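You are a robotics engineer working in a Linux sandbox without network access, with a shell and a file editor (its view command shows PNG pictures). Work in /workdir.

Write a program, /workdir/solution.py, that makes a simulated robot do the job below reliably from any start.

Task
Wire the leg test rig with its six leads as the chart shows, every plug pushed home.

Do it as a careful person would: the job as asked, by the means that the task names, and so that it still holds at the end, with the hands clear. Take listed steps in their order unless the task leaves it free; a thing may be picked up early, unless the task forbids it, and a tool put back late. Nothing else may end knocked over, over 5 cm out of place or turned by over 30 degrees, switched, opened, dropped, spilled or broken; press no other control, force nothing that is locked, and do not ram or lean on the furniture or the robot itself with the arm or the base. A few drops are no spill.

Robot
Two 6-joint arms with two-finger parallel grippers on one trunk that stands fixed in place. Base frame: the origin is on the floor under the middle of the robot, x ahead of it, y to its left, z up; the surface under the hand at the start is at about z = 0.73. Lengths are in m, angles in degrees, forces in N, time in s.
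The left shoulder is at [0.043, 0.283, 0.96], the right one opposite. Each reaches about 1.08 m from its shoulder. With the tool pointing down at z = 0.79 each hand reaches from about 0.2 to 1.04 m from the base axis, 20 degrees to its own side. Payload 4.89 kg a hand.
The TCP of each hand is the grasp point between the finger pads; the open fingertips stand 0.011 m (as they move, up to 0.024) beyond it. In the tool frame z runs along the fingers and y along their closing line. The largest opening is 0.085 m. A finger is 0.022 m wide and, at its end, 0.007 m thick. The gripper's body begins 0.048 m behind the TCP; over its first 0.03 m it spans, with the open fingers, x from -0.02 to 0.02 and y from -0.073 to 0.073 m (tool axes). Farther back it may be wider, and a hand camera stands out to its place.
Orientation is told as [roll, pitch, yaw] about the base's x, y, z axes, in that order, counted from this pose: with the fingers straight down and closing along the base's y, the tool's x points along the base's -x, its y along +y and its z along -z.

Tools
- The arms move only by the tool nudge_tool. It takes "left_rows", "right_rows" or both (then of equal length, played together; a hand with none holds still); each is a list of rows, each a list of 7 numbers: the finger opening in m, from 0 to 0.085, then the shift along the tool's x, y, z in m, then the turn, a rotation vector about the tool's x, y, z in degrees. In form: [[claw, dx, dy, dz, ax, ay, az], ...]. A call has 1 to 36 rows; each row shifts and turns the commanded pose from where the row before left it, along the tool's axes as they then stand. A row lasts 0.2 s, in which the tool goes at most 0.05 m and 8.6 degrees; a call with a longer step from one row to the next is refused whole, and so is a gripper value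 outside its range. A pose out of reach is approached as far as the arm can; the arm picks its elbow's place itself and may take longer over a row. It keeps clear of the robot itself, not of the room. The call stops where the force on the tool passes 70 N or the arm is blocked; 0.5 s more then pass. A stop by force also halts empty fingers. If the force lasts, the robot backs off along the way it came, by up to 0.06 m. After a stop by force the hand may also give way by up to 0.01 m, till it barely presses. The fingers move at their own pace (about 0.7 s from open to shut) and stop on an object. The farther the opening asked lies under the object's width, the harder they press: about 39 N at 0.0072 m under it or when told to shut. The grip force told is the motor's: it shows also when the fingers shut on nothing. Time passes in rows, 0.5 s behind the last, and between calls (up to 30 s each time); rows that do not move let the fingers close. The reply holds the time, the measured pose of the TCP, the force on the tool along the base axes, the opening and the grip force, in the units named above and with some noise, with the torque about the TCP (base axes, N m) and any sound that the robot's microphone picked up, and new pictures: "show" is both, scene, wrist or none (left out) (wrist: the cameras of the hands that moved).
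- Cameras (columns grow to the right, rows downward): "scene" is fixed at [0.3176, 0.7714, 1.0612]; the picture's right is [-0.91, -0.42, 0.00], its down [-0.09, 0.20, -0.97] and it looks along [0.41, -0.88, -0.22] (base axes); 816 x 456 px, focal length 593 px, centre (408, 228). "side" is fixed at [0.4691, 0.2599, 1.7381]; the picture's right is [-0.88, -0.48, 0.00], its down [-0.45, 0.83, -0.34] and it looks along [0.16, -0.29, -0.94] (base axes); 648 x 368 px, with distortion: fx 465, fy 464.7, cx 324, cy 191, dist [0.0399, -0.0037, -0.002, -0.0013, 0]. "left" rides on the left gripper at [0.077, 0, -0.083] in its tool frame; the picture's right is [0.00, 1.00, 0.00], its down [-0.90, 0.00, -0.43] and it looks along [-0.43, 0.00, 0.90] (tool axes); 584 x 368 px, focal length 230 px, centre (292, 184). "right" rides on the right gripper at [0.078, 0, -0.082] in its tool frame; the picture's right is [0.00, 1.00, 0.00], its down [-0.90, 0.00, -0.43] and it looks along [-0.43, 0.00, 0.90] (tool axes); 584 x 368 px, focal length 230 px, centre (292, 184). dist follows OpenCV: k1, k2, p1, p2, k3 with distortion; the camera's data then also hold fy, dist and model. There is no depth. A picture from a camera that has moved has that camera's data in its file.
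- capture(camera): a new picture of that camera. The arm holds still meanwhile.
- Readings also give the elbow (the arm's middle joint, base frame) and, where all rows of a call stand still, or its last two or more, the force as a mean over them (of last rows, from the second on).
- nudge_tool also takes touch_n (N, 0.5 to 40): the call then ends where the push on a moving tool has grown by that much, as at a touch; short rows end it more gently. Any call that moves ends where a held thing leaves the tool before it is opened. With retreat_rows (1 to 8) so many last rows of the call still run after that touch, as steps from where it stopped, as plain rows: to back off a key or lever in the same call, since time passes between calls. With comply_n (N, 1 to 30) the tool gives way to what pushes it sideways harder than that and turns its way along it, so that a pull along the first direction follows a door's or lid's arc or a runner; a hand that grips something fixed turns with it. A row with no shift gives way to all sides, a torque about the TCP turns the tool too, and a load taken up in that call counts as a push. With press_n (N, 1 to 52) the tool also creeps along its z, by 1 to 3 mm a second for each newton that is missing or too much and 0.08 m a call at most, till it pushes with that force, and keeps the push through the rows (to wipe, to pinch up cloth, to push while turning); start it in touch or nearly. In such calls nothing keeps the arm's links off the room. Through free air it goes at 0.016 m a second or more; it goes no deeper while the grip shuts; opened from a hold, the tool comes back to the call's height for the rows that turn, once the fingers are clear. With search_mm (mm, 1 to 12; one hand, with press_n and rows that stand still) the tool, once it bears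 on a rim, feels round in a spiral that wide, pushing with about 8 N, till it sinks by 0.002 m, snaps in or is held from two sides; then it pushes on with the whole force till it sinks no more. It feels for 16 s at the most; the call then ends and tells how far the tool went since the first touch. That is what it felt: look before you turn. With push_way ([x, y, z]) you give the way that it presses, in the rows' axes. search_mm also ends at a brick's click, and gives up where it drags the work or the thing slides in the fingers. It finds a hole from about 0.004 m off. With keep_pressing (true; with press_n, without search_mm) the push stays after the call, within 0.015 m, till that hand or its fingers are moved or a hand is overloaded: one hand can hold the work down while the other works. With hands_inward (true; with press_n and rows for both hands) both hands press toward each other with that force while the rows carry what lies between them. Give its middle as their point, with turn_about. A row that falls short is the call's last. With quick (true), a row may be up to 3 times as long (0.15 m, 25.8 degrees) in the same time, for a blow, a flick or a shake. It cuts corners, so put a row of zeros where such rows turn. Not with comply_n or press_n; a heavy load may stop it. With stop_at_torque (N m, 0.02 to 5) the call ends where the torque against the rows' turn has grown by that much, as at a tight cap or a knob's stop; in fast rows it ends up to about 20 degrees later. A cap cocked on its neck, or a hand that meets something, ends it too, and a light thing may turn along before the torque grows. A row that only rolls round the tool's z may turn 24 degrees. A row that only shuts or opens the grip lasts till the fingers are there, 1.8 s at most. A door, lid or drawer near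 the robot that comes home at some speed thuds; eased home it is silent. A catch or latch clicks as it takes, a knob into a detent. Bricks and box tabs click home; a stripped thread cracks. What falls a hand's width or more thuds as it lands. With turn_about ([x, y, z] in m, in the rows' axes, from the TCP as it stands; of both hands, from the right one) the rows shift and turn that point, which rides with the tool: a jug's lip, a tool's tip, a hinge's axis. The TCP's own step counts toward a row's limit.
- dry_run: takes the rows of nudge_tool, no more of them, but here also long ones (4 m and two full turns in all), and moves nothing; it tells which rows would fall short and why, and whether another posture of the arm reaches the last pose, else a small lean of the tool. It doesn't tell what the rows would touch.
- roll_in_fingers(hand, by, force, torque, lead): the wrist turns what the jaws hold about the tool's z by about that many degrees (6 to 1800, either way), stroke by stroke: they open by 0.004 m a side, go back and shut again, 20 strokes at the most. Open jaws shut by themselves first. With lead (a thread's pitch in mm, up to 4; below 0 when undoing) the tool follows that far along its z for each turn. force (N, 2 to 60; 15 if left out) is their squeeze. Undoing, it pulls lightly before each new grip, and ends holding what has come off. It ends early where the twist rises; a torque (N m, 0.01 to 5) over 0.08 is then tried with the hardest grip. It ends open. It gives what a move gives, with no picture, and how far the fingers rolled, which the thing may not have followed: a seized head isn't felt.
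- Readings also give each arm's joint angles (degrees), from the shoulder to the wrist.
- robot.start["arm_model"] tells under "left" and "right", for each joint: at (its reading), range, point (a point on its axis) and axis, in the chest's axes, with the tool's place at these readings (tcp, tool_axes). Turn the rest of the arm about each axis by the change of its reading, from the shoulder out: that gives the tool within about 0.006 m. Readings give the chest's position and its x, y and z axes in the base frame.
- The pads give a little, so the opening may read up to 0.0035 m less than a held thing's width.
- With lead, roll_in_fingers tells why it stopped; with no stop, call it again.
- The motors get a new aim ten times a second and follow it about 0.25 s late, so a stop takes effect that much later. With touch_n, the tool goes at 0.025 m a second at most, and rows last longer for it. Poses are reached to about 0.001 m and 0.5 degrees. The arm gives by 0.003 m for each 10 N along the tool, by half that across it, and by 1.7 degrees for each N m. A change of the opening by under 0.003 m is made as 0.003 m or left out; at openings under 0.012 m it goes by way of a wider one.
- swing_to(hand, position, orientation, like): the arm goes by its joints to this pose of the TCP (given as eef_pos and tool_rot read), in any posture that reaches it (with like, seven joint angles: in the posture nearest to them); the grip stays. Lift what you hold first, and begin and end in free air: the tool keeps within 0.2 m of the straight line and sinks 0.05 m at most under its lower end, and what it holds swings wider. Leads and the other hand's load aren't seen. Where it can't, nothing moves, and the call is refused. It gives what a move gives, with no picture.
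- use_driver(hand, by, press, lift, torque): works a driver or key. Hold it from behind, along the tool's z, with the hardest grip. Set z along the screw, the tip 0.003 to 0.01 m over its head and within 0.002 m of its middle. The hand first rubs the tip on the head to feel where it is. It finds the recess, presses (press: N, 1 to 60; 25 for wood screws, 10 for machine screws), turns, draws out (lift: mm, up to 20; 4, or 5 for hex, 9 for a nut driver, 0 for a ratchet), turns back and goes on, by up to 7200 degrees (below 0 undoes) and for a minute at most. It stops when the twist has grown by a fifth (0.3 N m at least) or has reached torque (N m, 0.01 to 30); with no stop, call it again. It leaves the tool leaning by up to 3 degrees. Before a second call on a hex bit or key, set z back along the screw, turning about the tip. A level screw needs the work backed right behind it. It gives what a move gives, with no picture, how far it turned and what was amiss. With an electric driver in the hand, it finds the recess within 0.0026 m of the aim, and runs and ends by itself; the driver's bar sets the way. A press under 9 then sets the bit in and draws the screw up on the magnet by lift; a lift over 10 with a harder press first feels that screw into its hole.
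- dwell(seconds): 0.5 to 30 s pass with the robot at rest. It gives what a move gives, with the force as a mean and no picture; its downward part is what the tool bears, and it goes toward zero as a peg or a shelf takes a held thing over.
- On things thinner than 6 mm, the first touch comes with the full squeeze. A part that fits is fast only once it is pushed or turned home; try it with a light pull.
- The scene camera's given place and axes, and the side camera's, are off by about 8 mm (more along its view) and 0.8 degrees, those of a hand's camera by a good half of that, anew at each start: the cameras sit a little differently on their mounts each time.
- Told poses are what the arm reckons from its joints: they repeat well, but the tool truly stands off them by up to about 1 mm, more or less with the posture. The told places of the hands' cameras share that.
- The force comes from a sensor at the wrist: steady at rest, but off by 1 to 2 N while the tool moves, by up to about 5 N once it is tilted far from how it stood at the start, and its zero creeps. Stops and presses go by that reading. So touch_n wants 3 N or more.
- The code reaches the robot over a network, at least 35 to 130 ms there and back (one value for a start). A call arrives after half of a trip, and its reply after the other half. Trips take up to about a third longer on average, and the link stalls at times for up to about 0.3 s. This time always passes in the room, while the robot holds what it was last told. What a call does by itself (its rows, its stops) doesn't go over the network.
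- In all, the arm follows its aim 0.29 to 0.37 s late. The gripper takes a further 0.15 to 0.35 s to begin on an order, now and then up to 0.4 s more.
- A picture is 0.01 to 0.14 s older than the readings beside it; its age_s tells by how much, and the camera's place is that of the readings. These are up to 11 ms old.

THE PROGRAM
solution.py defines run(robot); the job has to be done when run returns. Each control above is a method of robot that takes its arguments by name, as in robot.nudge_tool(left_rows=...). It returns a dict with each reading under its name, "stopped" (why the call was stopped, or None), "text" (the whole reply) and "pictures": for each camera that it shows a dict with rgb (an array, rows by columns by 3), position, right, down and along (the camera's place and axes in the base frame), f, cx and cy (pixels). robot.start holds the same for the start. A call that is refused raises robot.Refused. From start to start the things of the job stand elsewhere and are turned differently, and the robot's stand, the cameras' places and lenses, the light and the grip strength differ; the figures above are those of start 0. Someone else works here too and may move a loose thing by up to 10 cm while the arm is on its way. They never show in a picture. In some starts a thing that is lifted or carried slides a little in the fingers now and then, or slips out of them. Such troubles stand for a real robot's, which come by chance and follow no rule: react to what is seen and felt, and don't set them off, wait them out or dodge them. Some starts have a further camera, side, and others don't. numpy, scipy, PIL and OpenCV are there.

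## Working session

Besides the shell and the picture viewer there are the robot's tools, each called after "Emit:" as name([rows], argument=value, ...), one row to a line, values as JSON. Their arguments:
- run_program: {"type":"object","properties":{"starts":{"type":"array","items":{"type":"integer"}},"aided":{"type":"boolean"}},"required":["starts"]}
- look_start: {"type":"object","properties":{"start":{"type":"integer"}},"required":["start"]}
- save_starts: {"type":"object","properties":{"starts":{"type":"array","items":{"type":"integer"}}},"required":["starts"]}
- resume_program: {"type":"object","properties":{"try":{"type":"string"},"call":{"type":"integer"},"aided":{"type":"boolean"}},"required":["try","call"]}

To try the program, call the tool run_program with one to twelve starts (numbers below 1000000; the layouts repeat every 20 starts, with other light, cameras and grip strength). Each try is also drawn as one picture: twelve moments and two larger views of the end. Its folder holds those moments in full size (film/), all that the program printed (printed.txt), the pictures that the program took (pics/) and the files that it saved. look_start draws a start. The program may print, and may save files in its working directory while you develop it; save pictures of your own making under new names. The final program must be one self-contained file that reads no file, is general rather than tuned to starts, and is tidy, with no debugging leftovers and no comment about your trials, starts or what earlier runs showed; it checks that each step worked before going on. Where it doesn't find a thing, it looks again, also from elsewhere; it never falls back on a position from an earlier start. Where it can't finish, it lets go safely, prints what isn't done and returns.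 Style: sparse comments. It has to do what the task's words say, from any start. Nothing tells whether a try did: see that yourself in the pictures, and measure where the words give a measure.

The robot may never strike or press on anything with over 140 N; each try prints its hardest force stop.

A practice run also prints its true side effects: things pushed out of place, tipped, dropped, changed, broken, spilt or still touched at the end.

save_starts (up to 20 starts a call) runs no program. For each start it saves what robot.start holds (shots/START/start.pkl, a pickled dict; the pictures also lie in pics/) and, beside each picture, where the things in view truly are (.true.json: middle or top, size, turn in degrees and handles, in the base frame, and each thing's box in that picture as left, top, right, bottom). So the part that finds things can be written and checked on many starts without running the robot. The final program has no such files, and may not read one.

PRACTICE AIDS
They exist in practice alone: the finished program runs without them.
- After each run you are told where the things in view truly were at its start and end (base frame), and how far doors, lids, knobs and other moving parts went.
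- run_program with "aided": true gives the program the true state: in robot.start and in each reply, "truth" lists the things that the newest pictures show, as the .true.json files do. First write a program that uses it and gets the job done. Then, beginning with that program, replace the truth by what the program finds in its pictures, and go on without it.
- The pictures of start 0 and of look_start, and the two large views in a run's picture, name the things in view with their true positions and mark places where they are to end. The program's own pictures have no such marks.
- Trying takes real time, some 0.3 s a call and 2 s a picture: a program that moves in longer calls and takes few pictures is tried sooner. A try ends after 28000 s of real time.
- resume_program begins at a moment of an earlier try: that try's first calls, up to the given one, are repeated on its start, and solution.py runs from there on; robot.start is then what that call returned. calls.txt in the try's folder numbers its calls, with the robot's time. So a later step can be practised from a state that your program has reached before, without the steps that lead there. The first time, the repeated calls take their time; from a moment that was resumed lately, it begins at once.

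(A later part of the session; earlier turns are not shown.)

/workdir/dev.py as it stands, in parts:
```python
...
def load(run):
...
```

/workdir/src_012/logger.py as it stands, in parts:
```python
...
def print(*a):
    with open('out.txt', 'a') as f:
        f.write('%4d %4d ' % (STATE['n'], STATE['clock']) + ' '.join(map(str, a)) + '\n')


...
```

Emit:
run_program(starts=[70,80,81,82,83,84,85,86,87,88])

```text
start 70: the program ran to its end; ended at 728 s after 291 calls; force stops 0; side effects: none; picture: runs/016_start70/film.png
truly, at the start (base frame, m): power lead middle [0.663, 0.359, 0.733]; power plug middle [0.771, 0.353, 0.736], turned -122.0 degrees; power plug middle [0.717, 0.264, 0.736], turned -122.0 degrees; sensor lead middle [0.573, 0.153, 0.734]; sensor plug middle [0.676, 0.182, 0.736], turned -99.0 degrees; sensor plug middle [0.662, 0.093, 0.737], turned -99.0 degrees; sensor lead middle [0.65, 0.098, 0.733]; sensor plug middle [0.755, 0.117, 0.736], turned -105.0 degrees; sensor plug middle [0.732, 0.03, 0.736], turned -105.0 degrees; bus lead middle [0.69, -0.083, 0.733]; bus plug middle [0.775, -0.08, 0.736], turned -107.0 degrees; bus plug middle [0.759, -0.133, 0.736], turned -107.0 degrees; bus lead middle [0.57, -0.225, 0.733]; bus plug middle [0.637, -0.173, 0.736], turned -71.0 degrees; bus plug middle [0.655, -0.226, 0.736], turned -71.0 degrees; bus lead middle [0.622, -0.319, 0.733]
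truly, at the end (base frame, m): power lead middle [0.713, 0.198, 0.759]; power plug middle [0.796, 0.3, 0.772], turned -90.0 degrees; power plug middle [0.796, 0.095, 0.772], turned -90.0 degrees; sensor lead middle [0.712, 0.138, 0.757]; sensor plug middle [0.798, 0.23, 0.772], turned -90.0 degrees; sensor plug middle [0.798, 0.045, 0.772], turned -90.0 degrees; sensor lead middle [0.71, 0.086, 0.753]; sensor plug middle [0.798, 0.165, 0.772], turned -90.0 degrees; sensor plug middle [0.798, -0.004, 0.772], turned -91.0 degrees; bus lead middle [0.718, -0.089, 0.765]; bus plug middle [0.798, -0.055, 0.772], turned -90.0 degrees; bus plug middle [0.798, -0.124, 0.772], turned -90.0 degrees; bus lead middle [0.718, -0.207, 0.764]; bus plug middle [0.798, -0.175, 0.772], turned -90.0 degrees; bus plug middle [0.798, -0.24, 0.772], turned -90.0 degrees; bus lead middle [0.719, -0.327, 0.764]

start 80: the program ran to its end; ended at 819 s after 319 calls; force stops 0; side effects: none; picture: runs/016_start80/film.png
truly, at the start (base frame, m): power lead middle [0.664, 0.24, 0.733]; power plug middle [0.724, 0.331, 0.736], turned -62.0 degrees; power plug middle [0.773, 0.239, 0.736], turned -62.0 degrees; sensor lead middle [0.575, 0.101, 0.733]; sensor plug middle [0.682, 0.104, 0.736], turned -113.0 degrees; sensor plug middle [0.647, 0.021, 0.737], turned -113.0 degrees; sensor lead middle [0.685, 0.018, 0.733]; sensor plug middle [0.785, 0.066, 0.736], turned -93.0 degrees; sensor plug middle [0.781, -0.023, 0.736], turned -93.0 degrees; bus lead middle [0.585, -0.13, 0.733]; bus plug middle [0.652, -0.078, 0.736], turned -71.0 degrees; bus plug middle [0.67, -0.131, 0.736], turned -71.0 degrees; bus lead middle [0.687, -0.157, 0.733]; bus plug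 middle [0.775, -0.143, 0.736], turned -122.0 degrees; bus plug middle [0.746, -0.191, 0.736], turned -122.0 degrees; bus lead middle [0.641, -0.338, 0.733]
truly, at the end (base frame, m): power lead middle [0.714, 0.197, 0.757]; power plug middle [0.796, 0.3, 0.772], turned -90.0 degrees; power plug middle [0.796, 0.095, 0.772], turned -90.0 degrees; sensor lead middle [0.711, 0.139, 0.757]; sensor plug middle [0.798, 0.23, 0.772], turned -90.0 degrees; sensor plug middle [0.798, 0.045, 0.772], turned -90.0 degrees; sensor lead middle [0.709, 0.075, 0.758]; sensor plug middle [0.798, 0.165, 0.772], turned -90.0 degrees; sensor plug middle [0.798, -0.005, 0.772], turned -90.0 degrees; bus lead middle [0.718, -0.09, 0.764]; bus plug middle [0.798, -0.055, 0.772], turned -90.0 degrees; bus plug middle [0.798, -0.125, 0.772], turned -90.0 degrees; bus lead middle [0.73, -0.235, 0.763]; bus plug middle [0.798, -0.175, 0.772], turned -90.0 degrees; bus plug middle [0.798, -0.24, 0.772], turned -90.0 degrees; bus lead middle [0.719, -0.327, 0.764]

start 81: the program ran to its end; ended at 707 s after 284 calls; force stops 0; side effects: none; picture: runs/016_start81/film.png
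truly, at the start (base frame, m): power lead middle [0.565, 0.293, 0.733]; power plug middle [0.664, 0.337, 0.736], turned -95.0 degrees; power plug middle [0.656, 0.233, 0.736], turned -95.0 degrees; sensor lead middle [0.477, 0.087, 0.733]; sensor plug middle [0.536, 0.177, 0.736], turned -58.0 degrees; sensor plug middle [0.583, 0.1, 0.736], turned -58.0 degrees; sensor lead middle [0.575, 0.062, 0.734]; sensor plug middle [0.666, 0.11, 0.736], turned -84.0 degrees; sensor plug middle [0.676, 0.021, 0.736], turned -84.0 degrees; bus lead middle [0.589, -0.04, 0.733]; bus plug middle [0.674, -0.034, 0.736], turned -104.0 degrees; bus plug middle [0.66, -0.088, 0.736], turned -104.0 degrees; bus lead middle [0.59, -0.187, 0.733]; bus plug middle [0.675, -0.193, 0.736], turned -113.0 degrees; bus plug middle [0.653, -0.245, 0.736], turned -113.0 degrees; bus lead middle [0.508, -0.367, 0.733]
truly, at the end (base frame, m): power lead middle [0.613, 0.197, 0.759]; power plug middle [0.696, 0.3, 0.772], turned -90.0 degrees; power plug middle [0.696, 0.095, 0.772], turned -90.0 degrees; sensor lead middle [0.611, 0.138, 0.76]; sensor plug middle [0.698, 0.23, 0.772], turned -90.0 degrees; sensor plug middle [0.698, 0.045, 0.772], turned -90.0 degrees; sensor lead middle [0.61, 0.084, 0.757]; sensor plug middle [0.698, 0.165, 0.772], turned -90.0 degrees; sensor plug middle [0.698, -0.005, 0.772], turned -90.0 degrees; bus lead middle [0.618, -0.09, 0.765]; bus plug middle [0.698, -0.055, 0.772], turned -90.0 degrees; bus plug middle [0.698, -0.125, 0.772], turned -90.0 degrees; bus lead middle [0.618, -0.207, 0.764]; bus plug middle [0.698, -0.175, 0.772], turned -90.0 degrees; bus plug middle [0.698, -0.24, 0.772], turned -90.0 degrees; bus lead middle [0.619, -0.327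, 0.764]

start 82: the program ran to its end; ended at 756 s after 298 calls; force stops 0; side effects: none; picture: runs/016_start82/film.png
truly, at the start (base frame, m): power lead middle [0.524, 0.295, 0.733]; power plug middle [0.631, 0.31, 0.736], turned -111.0 degrees; power plug middle [0.596, 0.212, 0.737], turned -111.0 degrees; sensor lead middle [0.613, 0.187, 0.733]; sensor plug middle [0.688, 0.264, 0.736], turned -71.0 degrees; sensor plug middle [0.72, 0.18, 0.736], turned -68.0 degrees; sensor lead middle [0.563, 0.102, 0.734]; sensor plug middle [0.671, 0.129, 0.737], turned -98.0 degrees; sensor plug middle [0.647, 0.04, 0.736], turned -101.0 degrees; bus lead middle [0.627, -0.013, 0.733]; bus plug middle [0.712, -0.019, 0.736], turned -113.0 degrees; bus plug middle [0.69, -0.071, 0.736], turned -113.0 degrees; bus lead middle [0.597, -0.12, 0.733]; bus plug middle [0.68, -0.138, 0.736], turned -121.0 degrees; bus plug middle [0.651, -0.186, 0.736], turned -121.0 degrees; bus lead middle [0.525, -0.29, 0.733]
truly, at the end (base frame, m): power lead middle [0.665, 0.253, 0.758]; power plug middle [0.746, 0.35, 0.772], turned -90.0 degrees; power plug middle [0.745, 0.145, 0.773], turned -90.0 degrees; sensor lead middle [0.662, 0.189, 0.753]; sensor plug middle [0.748, 0.28, 0.772], turned -89.0 degrees; sensor plug middle [0.748, 0.095, 0.772], turned -91.0 degrees; sensor lead middle [0.659, 0.13, 0.754]; sensor plug middle [0.748, 0.215, 0.772], turned -90.0 degrees; sensor plug middle [0.748, 0.045, 0.772], turned -90.0 degrees; bus lead middle [0.668, -0.04, 0.764]; bus plug middle [0.748, -0.005, 0.772], turned -90.0 degrees; bus plug middle [0.748, -0.075, 0.772], turned -90.0 degrees; bus lead middle [0.668, -0.157, 0.764];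 bus plug middle [0.748, -0.125, 0.772], turned -90.0 degrees; bus plug middle [0.748, -0.19, 0.772], turned -90.0 degrees; bus lead middle [0.668, -0.277, 0.765]

start 83: the program ran to its end; ended at 688 s after 279 calls; force stops 0; side effects: none; picture: runs/016_start83/film.png
truly, at the start (base frame, m): power lead middle [0.68, 0.38, 0.733]; power plug middle [0.788, 0.368, 0.736], turned -125.0 degrees; power plug middle [0.728, 0.282, 0.736], turned -125.0 degrees; sensor lead middle [0.676, 0.186, 0.733]; sensor plug middle [0.769, 0.239, 0.736], turned -85.0 degrees; sensor plug middle [0.777, 0.149, 0.736], turned -85.0 degrees; sensor lead middle [0.587, 0.018, 0.733]; sensor plug middle [0.675, 0.08, 0.736], turned -80.0 degrees; sensor plug middle [0.69, -0.009, 0.736], turned -80.0 degrees; bus lead middle [0.699, -0.133, 0.733]; bus plug middle [0.772, -0.09, 0.736], turned -79.0 degrees; bus plug middle [0.783, -0.145, 0.736], turned -79.0 degrees; bus lead middle [0.569, -0.196, 0.733]; bus plug middle [0.652, -0.178, 0.736], turned -97.0 degrees; bus plug middle [0.646, -0.234, 0.736], turned -97.0 degrees; bus lead middle [0.703, -0.32, 0.733]
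truly, at the end (base frame, m): power lead middle [0.713, 0.197, 0.759]; power plug middle [0.796, 0.3, 0.772], turned -90.0 degrees; power plug middle [0.796, 0.095, 0.772], turned -90.0 degrees; sensor lead middle [0.712, 0.138, 0.756]; sensor plug middle [0.798, 0.23, 0.772], turned -90.0 degrees; sensor plug middle [0.798, 0.045, 0.772], turned -90.0 degrees; sensor lead middle [0.709, 0.08, 0.759]; sensor plug middle [0.798, 0.165, 0.772], turned -90.0 degrees; sensor plug middle [0.798, -0.005, 0.772], turned -90.0 degrees; bus lead middle [0.718, -0.09, 0.765]; bus plug middle [0.798, -0.055, 0.772], turned -90.0 degrees; bus plug middle [0.798, -0.125, 0.772], turned -90.0 degrees; bus lead middle [0.718, -0.207, 0.765]; bus plug middle [0.798, -0.175, 0.772], turned -90.0 degrees; bus plug middle [0.798, -0.24, 0.772], turned -90.0 degrees; bus lead middle [0.718, -0.327, 0.765]

start 84: the program ran to its end; ended at 724 s after 286 calls; force stops 0; side effects: none; picture: runs/016_start84/film.png
truly, at the start (base frame, m): power lead middle [0.559, 0.209, 0.733]; power plug middle [0.645, 0.276, 0.736], turned -81.0 degrees; power plug middle [0.661, 0.173, 0.736], turned -81.0 degrees; sensor lead middle [0.585, 0.009, 0.734]; sensor plug middle [0.665, 0.078, 0.736], turned -74.0 degrees; sensor plug middle [0.691, -0.008, 0.736], turned -75.0 degrees; sensor lead middle [0.613, -0.015, 0.733]; sensor plug middle [0.706, 0.038, 0.736], turned -85.0 degrees; sensor plug middle [0.713, -0.052, 0.736], turned -85.0 degrees; bus lead middle [0.599, -0.204, 0.733]; bus plug middle [0.683, -0.192, 0.736], turned -101.0 degrees; bus plug middle [0.673, -0.247, 0.736], turned -101.0 degrees; bus lead middle [0.559, -0.335, 0.735]; bus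 plug middle [0.634, -0.297, 0.736], turned -83.0 degrees; bus plug middle [0.643, -0.352, 0.737], turned -84.0 degrees; bus lead middle [0.574, -0.385, 0.733]
truly, at the end (base frame, m): power lead middle [0.663, 0.097, 0.76]; power plug middle [0.746, 0.2, 0.772], turned -90.0 degrees; power plug middle [0.746, -0.005, 0.772], turned -90.0 degrees; sensor lead middle [0.661, 0.038, 0.758]; sensor plug middle [0.748, 0.13, 0.772], turned -90.0 degrees; sensor plug middle [0.748, -0.055, 0.772], turned -90.0 degrees; sensor lead middle [0.66, -0.02, 0.755]; sensor plug middle [0.748, 0.065, 0.772], turned -90.0 degrees; sensor plug middle [0.748, -0.105, 0.772], turned -90.0 degrees; bus lead middle [0.668, -0.19, 0.763]; bus plug middle [0.748, -0.155, 0.771], turned -90.0 degrees; bus plug middle [0.748, -0.225, 0.772], turned -90.0 degrees; bus lead middle [0.668, -0.307, 0.764]; bus plug middle [0.748, -0.275, 0.772], turned -90.0 degrees; bus plug middle [0.748, -0.34, 0.772], turned -90.0 degrees; bus lead middle [0.668, -0.427, 0.765]

start 85: the program ran to its end; ended at 729 s after 296 calls; force stops 0; side effects: none; picture: runs/016_start85/film.png
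truly, at the start (base frame, m): power lead middle [0.601, 0.327, 0.733]; power plug middle [0.703, 0.364, 0.736], turned -99.0 degrees; power plug middle [0.687, 0.261, 0.736], turned -99.0 degrees; sensor lead middle [0.555, 0.17, 0.733]; sensor plug middle [0.659, 0.196, 0.736], turned -102.0 degrees; sensor plug middle [0.642, 0.105, 0.737], turned -102.0 degrees; sensor lead middle [0.675, 0.109, 0.733]; sensor plug middle [0.754, 0.18, 0.736], turned -73.0 degrees; sensor plug middle [0.781, 0.094, 0.736], turned -73.0 degrees; bus lead middle [0.613, 0.041, 0.733]; bus plug middle [0.698, 0.036, 0.736], turned -111.0 degrees; bus plug middle [0.677, -0.016, 0.736], turned -113.0 degrees; bus lead middle [0.621, -0.119, 0.733]; bus plug middle [0.7, -0.088, 0.736], turned -88.0 degrees; bus plug middle [0.703, -0.144, 0.736], turned -88.0 degrees; bus lead middle [0.622, -0.227, 0.733]
truly, at the end (base frame, m): power lead middle [0.713, 0.297, 0.758]; power plug middle [0.796, 0.4, 0.772], turned -90.0 degrees; power plug middle [0.796, 0.195, 0.772], turned -90.0 degrees; sensor lead middle [0.711, 0.239, 0.759]; sensor plug middle [0.798, 0.33, 0.772], turned -90.0 degrees; sensor plug middle [0.798, 0.145, 0.772], turned -90.0 degrees; sensor lead middle [0.71, 0.18, 0.755]; sensor plug middle [0.798, 0.265, 0.772], turned -90.0 degrees; sensor plug middle [0.798, 0.095, 0.772], turned -90.0 degrees; bus lead middle [0.718, 0.01, 0.764]; bus plug middle [0.798, 0.045, 0.772], turned -90.0 degrees; bus plug middle [0.798, -0.025, 0.772], turned -90.0 degrees; bus lead middle [0.718, -0.107, 0.765]; bus plug middle [0.798, -0.075, 0.772], turned -90.0 degrees; bus plug middle [0.798, -0.14, 0.772], turned -90.0 degrees; bus lead middle [0.718, -0.227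, 0.765]

start 86: the program ran to its end; ended at 690 s after 277 calls; force stops 0; side effects: none; picture: runs/016_start86/film.png
truly, at the start (base frame, m): power lead middle [0.485, 0.31, 0.733]; power plug middle [0.593, 0.323, 0.736], turned -112.0 degrees; power plug middle [0.554, 0.226, 0.736], turned -112.0 degrees; sensor lead middle [0.433, 0.056, 0.733]; sensor plug middle [0.531, 0.098, 0.736], turned -92.0 degrees; sensor plug middle [0.529, 0.009, 0.737], turned -91.0 degrees; sensor lead middle [0.572, 0.021, 0.733]; sensor plug middle [0.651, 0.088, 0.736], turned -68.0 degrees; sensor plug middle [0.684, 0.004, 0.736], turned -69.0 degrees; bus lead middle [0.602, -0.089, 0.733]; bus plug middle [0.677, -0.05, 0.736], turned -82.0 degrees; bus plug middle [0.685, -0.105, 0.736], turned -82.0 degrees; bus lead middle [0.479, -0.249, 0.733]; bus plug middle [0.554, -0.21, 0.736], turned -82.0 degrees; bus plug middle [0.562, -0.265, 0.736], turned -82.0 degrees; bus lead middle [0.52, -0.383, 0.733]
truly, at the end (base frame, m): power lead middle [0.613, 0.197, 0.757]; power plug middle [0.696, 0.3, 0.772], turned -90.0 degrees; power plug middle [0.696, 0.095, 0.772], turned -90.0 degrees; sensor lead middle [0.612, 0.141, 0.758]; sensor plug middle [0.698, 0.23, 0.772], turned -90.0 degrees; sensor plug middle [0.698, 0.045, 0.772], turned -90.0 degrees; sensor lead middle [0.61, 0.087, 0.754]; sensor plug middle [0.698, 0.165, 0.772], turned -90.0 degrees; sensor plug middle [0.698, -0.005, 0.772], turned -90.0 degrees; bus lead middle [0.618, -0.089, 0.764]; bus plug middle [0.698, -0.055, 0.772], turned -90.0 degrees; bus plug middle [0.698, -0.125, 0.772], turned -90.0 degrees; bus lead middle [0.618, -0.207, 0.765];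 bus plug middle [0.698, -0.175, 0.772], turned -90.0 degrees; bus plug middle [0.698, -0.24, 0.772], turned -90.0 degrees; bus lead middle [0.619, -0.327, 0.764]

start 87: the program ran to its end; ended at 678 s after 285 calls; force stops 0; side effects: none; picture: runs/016_start87/film.png
truly, at the start (base frame, m): power lead middle [0.454, 0.175, 0.733]; power plug middle [0.558, 0.206, 0.736], turned -102.0 degrees; power plug middle [0.538, 0.105, 0.736], turned -102.0 degrees; sensor lead middle [0.451, -0.027, 0.734]; sensor plug middle [0.531, 0.047, 0.736], turned -72.0 degrees; sensor plug middle [0.555, -0.042, 0.737], turned -71.0 degrees; sensor lead middle [0.544, -0.07, 0.733]; sensor plug middle [0.62, 0.005, 0.736], turned -70.0 degrees; sensor plug middle [0.65, -0.08, 0.736], turned -72.0 degrees; bus lead middle [0.554, -0.121, 0.736]; bus plug middle [0.637, -0.152, 0.737], turned -128.0 degrees; bus plug middle [0.593, -0.195, 0.736], turned -130.0 degrees; bus lead middle [0.599, -0.296, 0.733]; bus plug middle [0.67, -0.258, 0.736], turned -73.0 degrees; bus plug middle [0.686, -0.311, 0.736], turned -73.0 degrees; bus lead middle [0.501, -0.391, 0.733]
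truly, at the end (base frame, m): power lead middle [0.614, 0.147, 0.756]; power plug middle [0.696, 0.25, 0.772], turned -90.0 degrees; power plug middle [0.696, 0.045, 0.772], turned -90.0 degrees; sensor lead middle [0.611, 0.088, 0.76]; sensor plug middle [0.698, 0.18, 0.772], turned -90.0 degrees; sensor plug middle [0.698, -0.005, 0.772], turned -90.0 degrees; sensor lead middle [0.609, 0.031, 0.757]; sensor plug middle [0.698, 0.115, 0.772], turned -90.0 degrees; sensor plug middle [0.698, -0.055, 0.772], turned -90.0 degrees; bus lead middle [0.618, -0.139, 0.764]; bus plug middle [0.698, -0.105, 0.772], turned -90.0 degrees; bus plug middle [0.698, -0.175, 0.772], turned -90.0 degrees; bus lead middle [0.62, -0.247, 0.764]; bus plug middle [0.698, -0.225, 0.772], turned -90.0 degrees; bus plug middle [0.698, -0.29, 0.772], turned -90.0 degrees; bus lead middle [0.619, -0.377, 0.764]

start 88: the program ran to its end; ended at 752 s after 296 calls; force stops 0; side effects: none; picture: runs/016_start88/film.png
truly, at the start (base frame, m): power lead middle [0.552, 0.304, 0.733]; power plug middle [0.626, 0.384, 0.736], turned -71.0 degrees; power plug middle [0.659, 0.285, 0.736], turned -71.0 degrees; sensor lead middle [0.543, 0.068, 0.733]; sensor plug middle [0.639, 0.115, 0.736], turned -89.0 degrees; sensor plug middle [0.641, 0.025, 0.736], turned -89.0 degrees; sensor lead middle [0.486, 0.045, 0.734]; sensor plug middle [0.587, 0.079, 0.737], turned -96.0 degrees; sensor plug middle [0.577, -0.011, 0.736], turned -97.0 degrees; bus lead middle [0.571, -0.073, 0.733]; bus plug middle [0.655, -0.086, 0.736], turned -117.0 degrees; bus plug middle [0.629, -0.136, 0.736], turned -117.0 degrees; bus lead middle [0.507, -0.186, 0.733]; bus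 plug middle [0.592, -0.193, 0.736], turned -113.0 degrees; bus plug middle [0.569, -0.244, 0.736], turned -113.0 degrees; bus lead middle [0.536, -0.303, 0.733]
truly, at the end (base frame, m): power lead middle [0.613, 0.198, 0.758]; power plug middle [0.696, 0.3, 0.772], turned -90.0 degrees; power plug middle [0.696, 0.095, 0.772], turned -90.0 degrees; sensor lead middle [0.612, 0.136, 0.754]; sensor plug middle [0.698, 0.23, 0.772], turned -89.0 degrees; sensor plug middle [0.698, 0.046, 0.772], turned -91.0 degrees; sensor lead middle [0.609, 0.08, 0.758]; sensor plug middle [0.698, 0.165, 0.772], turned -90.0 degrees; sensor plug middle [0.698, -0.005, 0.772], turned -90.0 degrees; bus lead middle [0.618, -0.089, 0.764]; bus plug middle [0.697, -0.055, 0.772], turned -90.0 degrees; bus plug middle [0.698, -0.124, 0.772], turned -90.0 degrees; bus lead middle [0.618, -0.207, 0.764]; bus plug middle [0.698, -0.175, 0.772], turned -90.0 degrees; bus plug middle [0.698, -0.24, 0.772], turned -90.0 degrees; bus lead middle [0.619, -0.327, 0.764]
```

```bash
cd /workdir && cp -r src src_016 && python3 summ.py 016
```

```text
== runs/016_start70 moves 14 seated 12 depth -0.3 0.9 clicks 12 stage2+ 0 slides 2
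    80 203 down True [-0.7 -0.4 3.8] [-0.3 0.2 0.4]
    88 227 MOVE blue [-0.115 -0.247 0.006] -52 -> 4 [-10. -0.007 0.016 0.005 0.7 ] 2.7 ['B4:3.7', 'Y6:0.4', 'Y11:0.7', 'R3:1.1', 'Y9:
    88 227 TOW? 2.7 1.4 (array([-0.162, -0.182, 0.026]), array([-0.224, -0.103, 0.032]))
    92 237 towed True 0.0027 [ 3.3 -1.8 0.6]
    92 237 tow gap 0.0027
    238 596 push1 True [6. 0.2 0. ] [-1.2 0.1 -0.3]
    281 699 push1 True [ 5.9 -0.3 0.1] [-0.3 -0.6 0.1]
== runs/016_start80 moves 16 seated 12 depth -0.2 0.8 clicks 12 stage2+ 1 slides 3
    56 145 MOVE green [-0.027 -0.233 0.006] -2 -> None [-10. -0.002 0.016 0.0015 0. ] 0.0 ['R0:1.0', 'B1:2.2', 'G5:6.2', 'Y10:0.9', '
    138 354 MOVE blue [-0.099 -0.167 0.006] 25 -> 1 [-10. -0.002 0.016 0.0015 0. ] 6.3 ['B1:7.5', 'G2:1.0', 'Y10:0.9', 'Y7:1.2']
    138 354 TOW? 6.3 2.9 (array([-0.194, -0.266, 0.026]), array([-0.175, -0.289, 0.032]))
    140 359 down True [-0.6 -0.1 3.2] [-0. -0.2 1.4]
    140 359 tow gap 0.0175
    148 384 MOVE blue [-0.099 -0.167 0.007] 26 -> 1 [-10. -0.002 0.016 0.0015 0. ] 6.3 ['B1:7.5', 'Y10:0.9', 'G2:1.0', 'Y7:1.2']
    148 384 TOW? 6.3 3.8 (array([-0.192, -0.267, 0.026]), array([-0.173, -0.29 , 0.032]))
    150 389 down True [0.4 1.1 2.9] [-0.6 0. 1.5]
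    150 389 tow gap 0.018
    158 413 MOVE blue [-0.099 -0.167 0.007] 26 -> 1 [-10. -0.002 0.016 0.0015 0. ] 6.3 ['B1:7.5', 'G2:1.0', 'Y10:0.9', 'Y7:1.2']
    158 413 TOW? 6.3 4.7 (array([-0.201, -0.251, 0.027]), array([-0.207, -0.28 , 0.033]))
    162 423 towed False 0.0031 [-0.3 -0.1 0.4]
    162 423 tow gap 0.0031
    266 685 push1 True [ 5.7 -0.1 0.1] [-0.4 0.9 0.4]
== runs/016_start81 moves 13 seated 12 depth 0.3 1.0 clicks 12 stage2+ 0 slides 1
    65 162 socket 0.74 [ 0. 0.04 -0.18]
    98 241 MOVE blue [-0.129 -0.201 0.007] 32 -> None [-20. -0.002 0.016 0.0015 0.15 ] 0.5 ['G2:0.4', 'R0:0.7', 'B1:6.8', 'Y10:0.9']
    274 677 push1 True [ 5.2 0.2 -0.3] [-1. -0.2 -0.2]
== runs/016_start82 moves 14 seated 12 depth -0.2 1.4 clicks 12 stage2+ 0 slides 1
    161 396 MOVE red [-0.116 -0.151 0.006] -11 -> 3 [-10. -0.002 0.016 0.005 0.4 ] 6.7 ['R3:7.8', 'Y8:0.8', 'Y11:1.0']
    161 396 TOW? 6.7 1.0 (array([-0.163, -0.134, 0.026]), array([-0.227, -0.095, 0.032]))
    165 405 towed False 0.0028 [ 0.2 -0.6 0.1]
    165 405 tow gap 0.0028
    182 457 slid 0.74 3.5 [-1.1 0.5 -1.1] y -0.91 -0.8
    245 624 push1 True [ 5.9 0.1 -0.3] [-1.3 0.2 -0.4]
== runs/016_start83 moves 13 seated 12 depth -0.0 1.1 clicks 12 stage2+ 0 slides 1
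    161 396 MOVE green [-0.125 -0.208 0.006] 45 -> 2 [-30. -0.007 0.016 0.0015 0.8 ] 6.3 ['G2:7.4', 'Y11:0.3', 'Y8:1.4']
    161 396 TOW? 6.3 0.7 (array([-0.155, -0.235, 0.026]), array([-0.189, -0.272, 0.032]))
    165 404 towed False 0.0029 [-0.6 0.3 0. ]
    165 404 tow gap 0.0029
== runs/016_start84 moves 13 seated 12 depth -0.6 0.9 clicks 12 stage2+ 3 slides 0
    14 45 MOVE blue [-0.097 -0.122 0.006] 16 -> None [-10. -0.002 0.016 0.0015 0. ] 0.0 ['G2:2.0', 'B4:6.4', 'R3:1.1', 'Y6:0.6', 'Y8:
    42 115 push1 True [ 5.8 -0.2 0.9] [-0.7 -0.8 0.4]
    192 484 push1 True [ 5.2 0.1 -0. ] [ 0.8 0.1 -1. ]
== runs/016_start85 moves 14 seated 12 depth -0.1 1.0 clicks 12 stage2+ 2 slides 1
    110 267 push1 True [12.3 -0.1 -0.2] [-0.8 -0.3 0.4]
    113 272 push1 True [ 6.5 0.8 -0.5] [ 0.4 -3.3 -0.1]
    125 304 MOVE blue [-0.127 -0.157 0.006] 45 -> 1 [-20. -0.007 0.016 0.0015 0.45 ] 7.0 ['B1:7.5', 'Y6:0.9', 'Y8:0.7', 'Y10:0.8']
    125 304 TOW? 7.0 1.3 (array([-0.201, -0.252, 0.026]), array([-0.207, -0.281, 0.032]))
    129 314 towed False 0.0028 [ 0.4 -0.1 -0.4]
    129 314 tow gap 0.0028
    137 338 MOVE blue [-0.145 -0.177 0.007] 55 -> 1 [-10. -0.002 0.016 0.0015 0. ] 6.6 ['B1:7.2', 'Y8:0.7', 'Y6:0.9', 'Y10:0.8']
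    137 338 TOW? 6.6 1.2 (array([-0.203, -0.281, 0.026]), array([-0.206, -0.311, 0.032]))
    141 347 towed False 0.0028 [ 0.5 -0.1 -0.3]
    141 347 tow gap 0.0028
    160 401 push1 True [ 6. -0.3 -0.2] [-1. -0.9 -1.8]
== runs/016_start86 moves 13 seated 12 depth -0.1 0.8 clicks 12 stage2+ 0 slides 0
    122 311 down True [-0.4 -0.7 4.7] [-0.1 -0.1 1.3]
== runs/016_start87 moves 13 seated 12 depth -0.3 1.1 clicks 12 stage2+ 2 slides 1
    25 67 push1 True [ 5.8 0. -0.3] [ 2.9 -0. -0.2]
    46 121 push1 True [ 6. -0.3 -0.1] [-1.3 -0.2 -0.7]
    213 510 slid 0.84 3.0 [-0.3 -0. -1.3] y -1.35 -1.25
    224 530 MEND yellow 7 False [-10. -0.002 0.016 0.0015 0. ] 0.0
    237 557 click 0
    254 600 push1 True [ 6.1 0. -0.3] [-0.4 -0.2 -0.1]
    275 651 push1 True [ 6. -0. -0.4] [-0.6 -0.4 1.1]
== runs/016_start88 moves 14 seated 12 depth 0.1 1.6 clicks 12 stage2+ 0 slides 1
    14 46 MOVE green [-0.125 -0.221 0.006] -5 -> None [-10. -0.002 0.016 0.0015 0. ] 0.0 ['B1:2.2', 'Y6:0.7', 'G5:5.9', 'Y8:0.9', 'R3
    84 220 push1 True [5.8 0.1 0.4] [-0.1 -0.5 -0.5]
    178 454 MOVE green [-0.1 -0.213 0.007] 2 -> 2 [-20. -0.002 0.009 0.0015 0.35 ] 6.6 ['G2:7.7', 'Y8:0.9', 'Y10:0.7']
    178 454 TOW? 6.6 1.0 (array([-0.15 , -0.22 , 0.026]), array([-0.219, -0.249, 0.032]))
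    182 464 towed False 0.0024 [-0.4 0.4 0.3]
    182 464 tow gap 0.0024
```

```bash
cd /workdir && ls runs/016_start88 runs/016_start88/film; tail -5 runs/016_start88/out.txt; tail -3 runs/016_start82/out.txt | cut -c1-250; python3 - <<'E'
import pickle,glob,numpy as np
for d in sorted(glob.glob('runs/013*')+glob.glob('runs/014*')):
    last=None
    with open(d+'/log.pkl','rb') as f:
        T={}
        while True:
            try: r=pickle.load(f)
            except EOFError: break
            if r.get('truth'): last=r['truth']; L=T.setdefault('l',[]); L.append(last)
    seen={}
    for t in T['l'][-5:]:
        for o in t:
            if 'plug' in o['name']:
                m=o.get('middle'); seen[round(m[1]*200)]=(o['name'][0],m[0])
    print(d[5:],[ '%s%.4f'%v for k,v in sorted(seen.items(),reverse=True)])
E
```

```text
runs/016_start88:
calls.txt
film
film.png
log.pkl
out.txt
pics
printed.txt
scenes.pkl
solution.py

runs/016_start88/film:
00_0s.png
01_27s.png
02_63s.png
03_101s.png
04_132s.png
05_170s.png
06_216s.png
07_281s.png
08_354s.png
09_480s.png
10_609s.png
11_752s.png
 285  722   ready [ 0.28  0.19 -0.29] [-0.9 -0.3  0. ]
 286  725   push1 False [5.3 0.1 0.1] [-9.  -0.1  1.7]
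 287  727   push2 False snap [-0.4 -0.1 -0.1] [-10.7  -0.9   1.6]
 290  731   click 1
 295  742 scene 12 [(0, 1.1), (3, 1.0), (1, 1.1), (4, 0.1), (2, 1.3), (5, 0.3), (6, 0.1), (7, 0.7), (8, 0.8), (9, 1.1), (10, 0.9), (11, 1.6)]
 289  731   push2 False snap [-1.3  0.  -0.1] [-8.3 -2.1  1.7]
 292  734   click 1
 297  746 scene 12 [(0, 0.5), (3, -0.1), (1, 0.5), (4, 0.1), (2, 0.2), (5, -0.2), (6, 0.5), (7, 0.4), (8, 0.4), (9, 0.5), (10, 0.4), (11, 1.4)]Traceback (most recent call last):
  File "<stdin>", line 14, in <module>
TypeError: 'NoneType' object is not subscriptable
```

```bash
cd /workdir && python3 - <<'E'
import pickle,glob,numpy as np
first=True
for d in sorted(glob.glob('runs/013*')+glob.glob('runs/014*')):
    with open(d+'/log.pkl','rb') as f:
        L=[]
        while True:
            try: r=pickle.load(f)
            except EOFError: break
            if r.get('truth'): L.append(r['truth'])
    if first: print(L[-1][:3]); first=False
    seen={}
    for t in L[-5:]:
        for o in t:
            if 'plug' in o['name']:
                m=o.get('center') or o.get('centre') or o.get('pos') or o.get('position')
                if m: seen[round(m[1]*200)]=(o['name'][0],m[0])
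    print(d[5:],' '.join('%s%.4f'%v for k,v in sorted(seen.items(),reverse=True)))
E
grep -n "\-> 6 " -A14 runs/016_start88/out.txt | cut -c1-150
```

```text
[{'name': 'power lead', 'centre': [0.714, 0.197, 0.757], 'corners': [[0.701, 0.265, 0.754], [0.704, 0.126, 0.755], [0.775, 0.095, 0.772], [0.775, 0.3, 0.772]], 'top_z': 0.773}, {'name': 'power plug', 'centre': [0.796, 0.3, 0.772], 'size': [0.013, 0.013, 0.046], 'yaw': -90.0, 'tilt': 90, 'foot_top_z': [0.765, 0.779]}, {'name': 'power plug', 'centre': [0.796, 0.095, 0.772], 'size': [0.013, 0.013, 0.046], 'yaw': -90.0, 'tilt': 89, 'foot_top_z': [0.765, 0.779]}]
013_start60 p0.7960 s0.7980 s0.7980 p0.7960 s0.7980 s0.7980 b0.7980 b0.7980 b0.7980 b0.7980
013_start61 p0.6960 s0.6980 s0.6980 p0.6960 s0.6980 s0.6980 b0.6980 b0.6980 b0.6980 b0.6980
013_start62 p0.7460 s0.7480 s0.7480 p0.7460 s0.7480 s0.7480 b0.7480 b0.7480 b0.7480 b0.7480
013_start64 p0.7460 s0.7480 s0.7480 p0.7460 s0.7480 s0.7480 b0.7480 b0.7480 b0.7480 b0.7480
013_start67 p0.6960 s0.6980 s0.6980 p0.6960 s0.6990 s0.6980 b0.6980 b0.6980 b0.6980 b0.6980
013_start69 p0.7460 s0.7480 s0.7480 p0.7460 s0.7480 s0.7480 b0.7480 b0.7480 b0.7480 b0.7480
013_start72 p0.6960 s0.6980 s0.6980 p0.6960 s0.6980 s0.6980 b0.6980 b0.6980 b0.6980 b0.6980
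013_start77 p0.6960 s0.6980 s0.6980 p0.6960 s0.6980 s0.6980 b0.6980 b0.6980 b0.6980 b0.6980
014_start60 p0.7240 p0.7730 s0.6820 s0.7850 s0.6470 s0.7810 b0.7980 b0.7980 b0.7980 b0.7980
014_start63 p0.7880 p0.7280 s0.7690 s0.7770 s0.6750 s0.6900 b0.7980 b0.7980 b0.7980 b0.7980
014_start65 p0.7030 p0.6870 s0.6590 s0.7540 s0.6420 s0.7810 b0.7980 b0.7980 b0.7980 b0.7980
014_start68 p0.6260 p0.6600 s0.6390 s0.5870 s0.6410 s0.5770 b0.6980 b0.6980 b0.6980 b0.6980
014_start71 p0.6150 p0.6060 s0.5990 s0.6780 s0.6080 s0.6750 b0.6980 b0.6980 b0.6980 b0.6980
014_start72 p0.5660 p0.5570 s0.6800 s0.6660 s0.5720 b0.6980 s0.6140 b0.6980 b0.6980 b0.6980
65: 115  301 MOVE yellow [-0.056 -0.386  0.007] -27 -> 6 [-10.      -0.002    0.016    0.0015   0.    ] 0.1 ['Y6:0.7', 'G5:6.5', 'Y10:0.7', 'Y8:0.9']
66- 116  303   hover 0.75 [ 0.6 -0.  -0.1]
67- 118  306   down False [ 0.   0.8 -0.5] [-0.4 -0.1  0.7]
68- 122  312   gap 0.016 [-0.6 -0.1  0.7]
69- 122  312   held 0.55 [0.4 0.6 0. ]
70- 123  317   carry None 0.016 [-0.1  0.5  0.6]
71- 124  318   slid 0.74 1.9 [ 0.4  0.  -1. ] y 0.76 0.71
72- 124  318   hooked 0.0
73- 124  318   socket 0.98 [ 0.   -0.04  0.46]
74- 125  319   ready [-0.02  0.39 -0.38] [-0.7 -0.3  0.4]
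75- 126  322   push1 False [4.5 0.3 0.1] [-6.3 -0.5  1.6]
76- 127  324   push2 False snap [-1.1  0.1 -0.2] [-8.6 -0.5  1. ]
77- 130  328   click 1
78- 135  339 scene 12 [(0, 0.9), (3, 1.1), (1, 0.6), (4, 0.2), (6, 0.3)]
79- 136  351 MOVE yellow [-0.078 -0.435  0.008] -40 -> 7 [-10.      -0.002    0.016    0.0015   0.    ] 0.2 ['Y7:0.5', 'G5:6.5', 'Y8:0.9', 'Y10:0.7']
```

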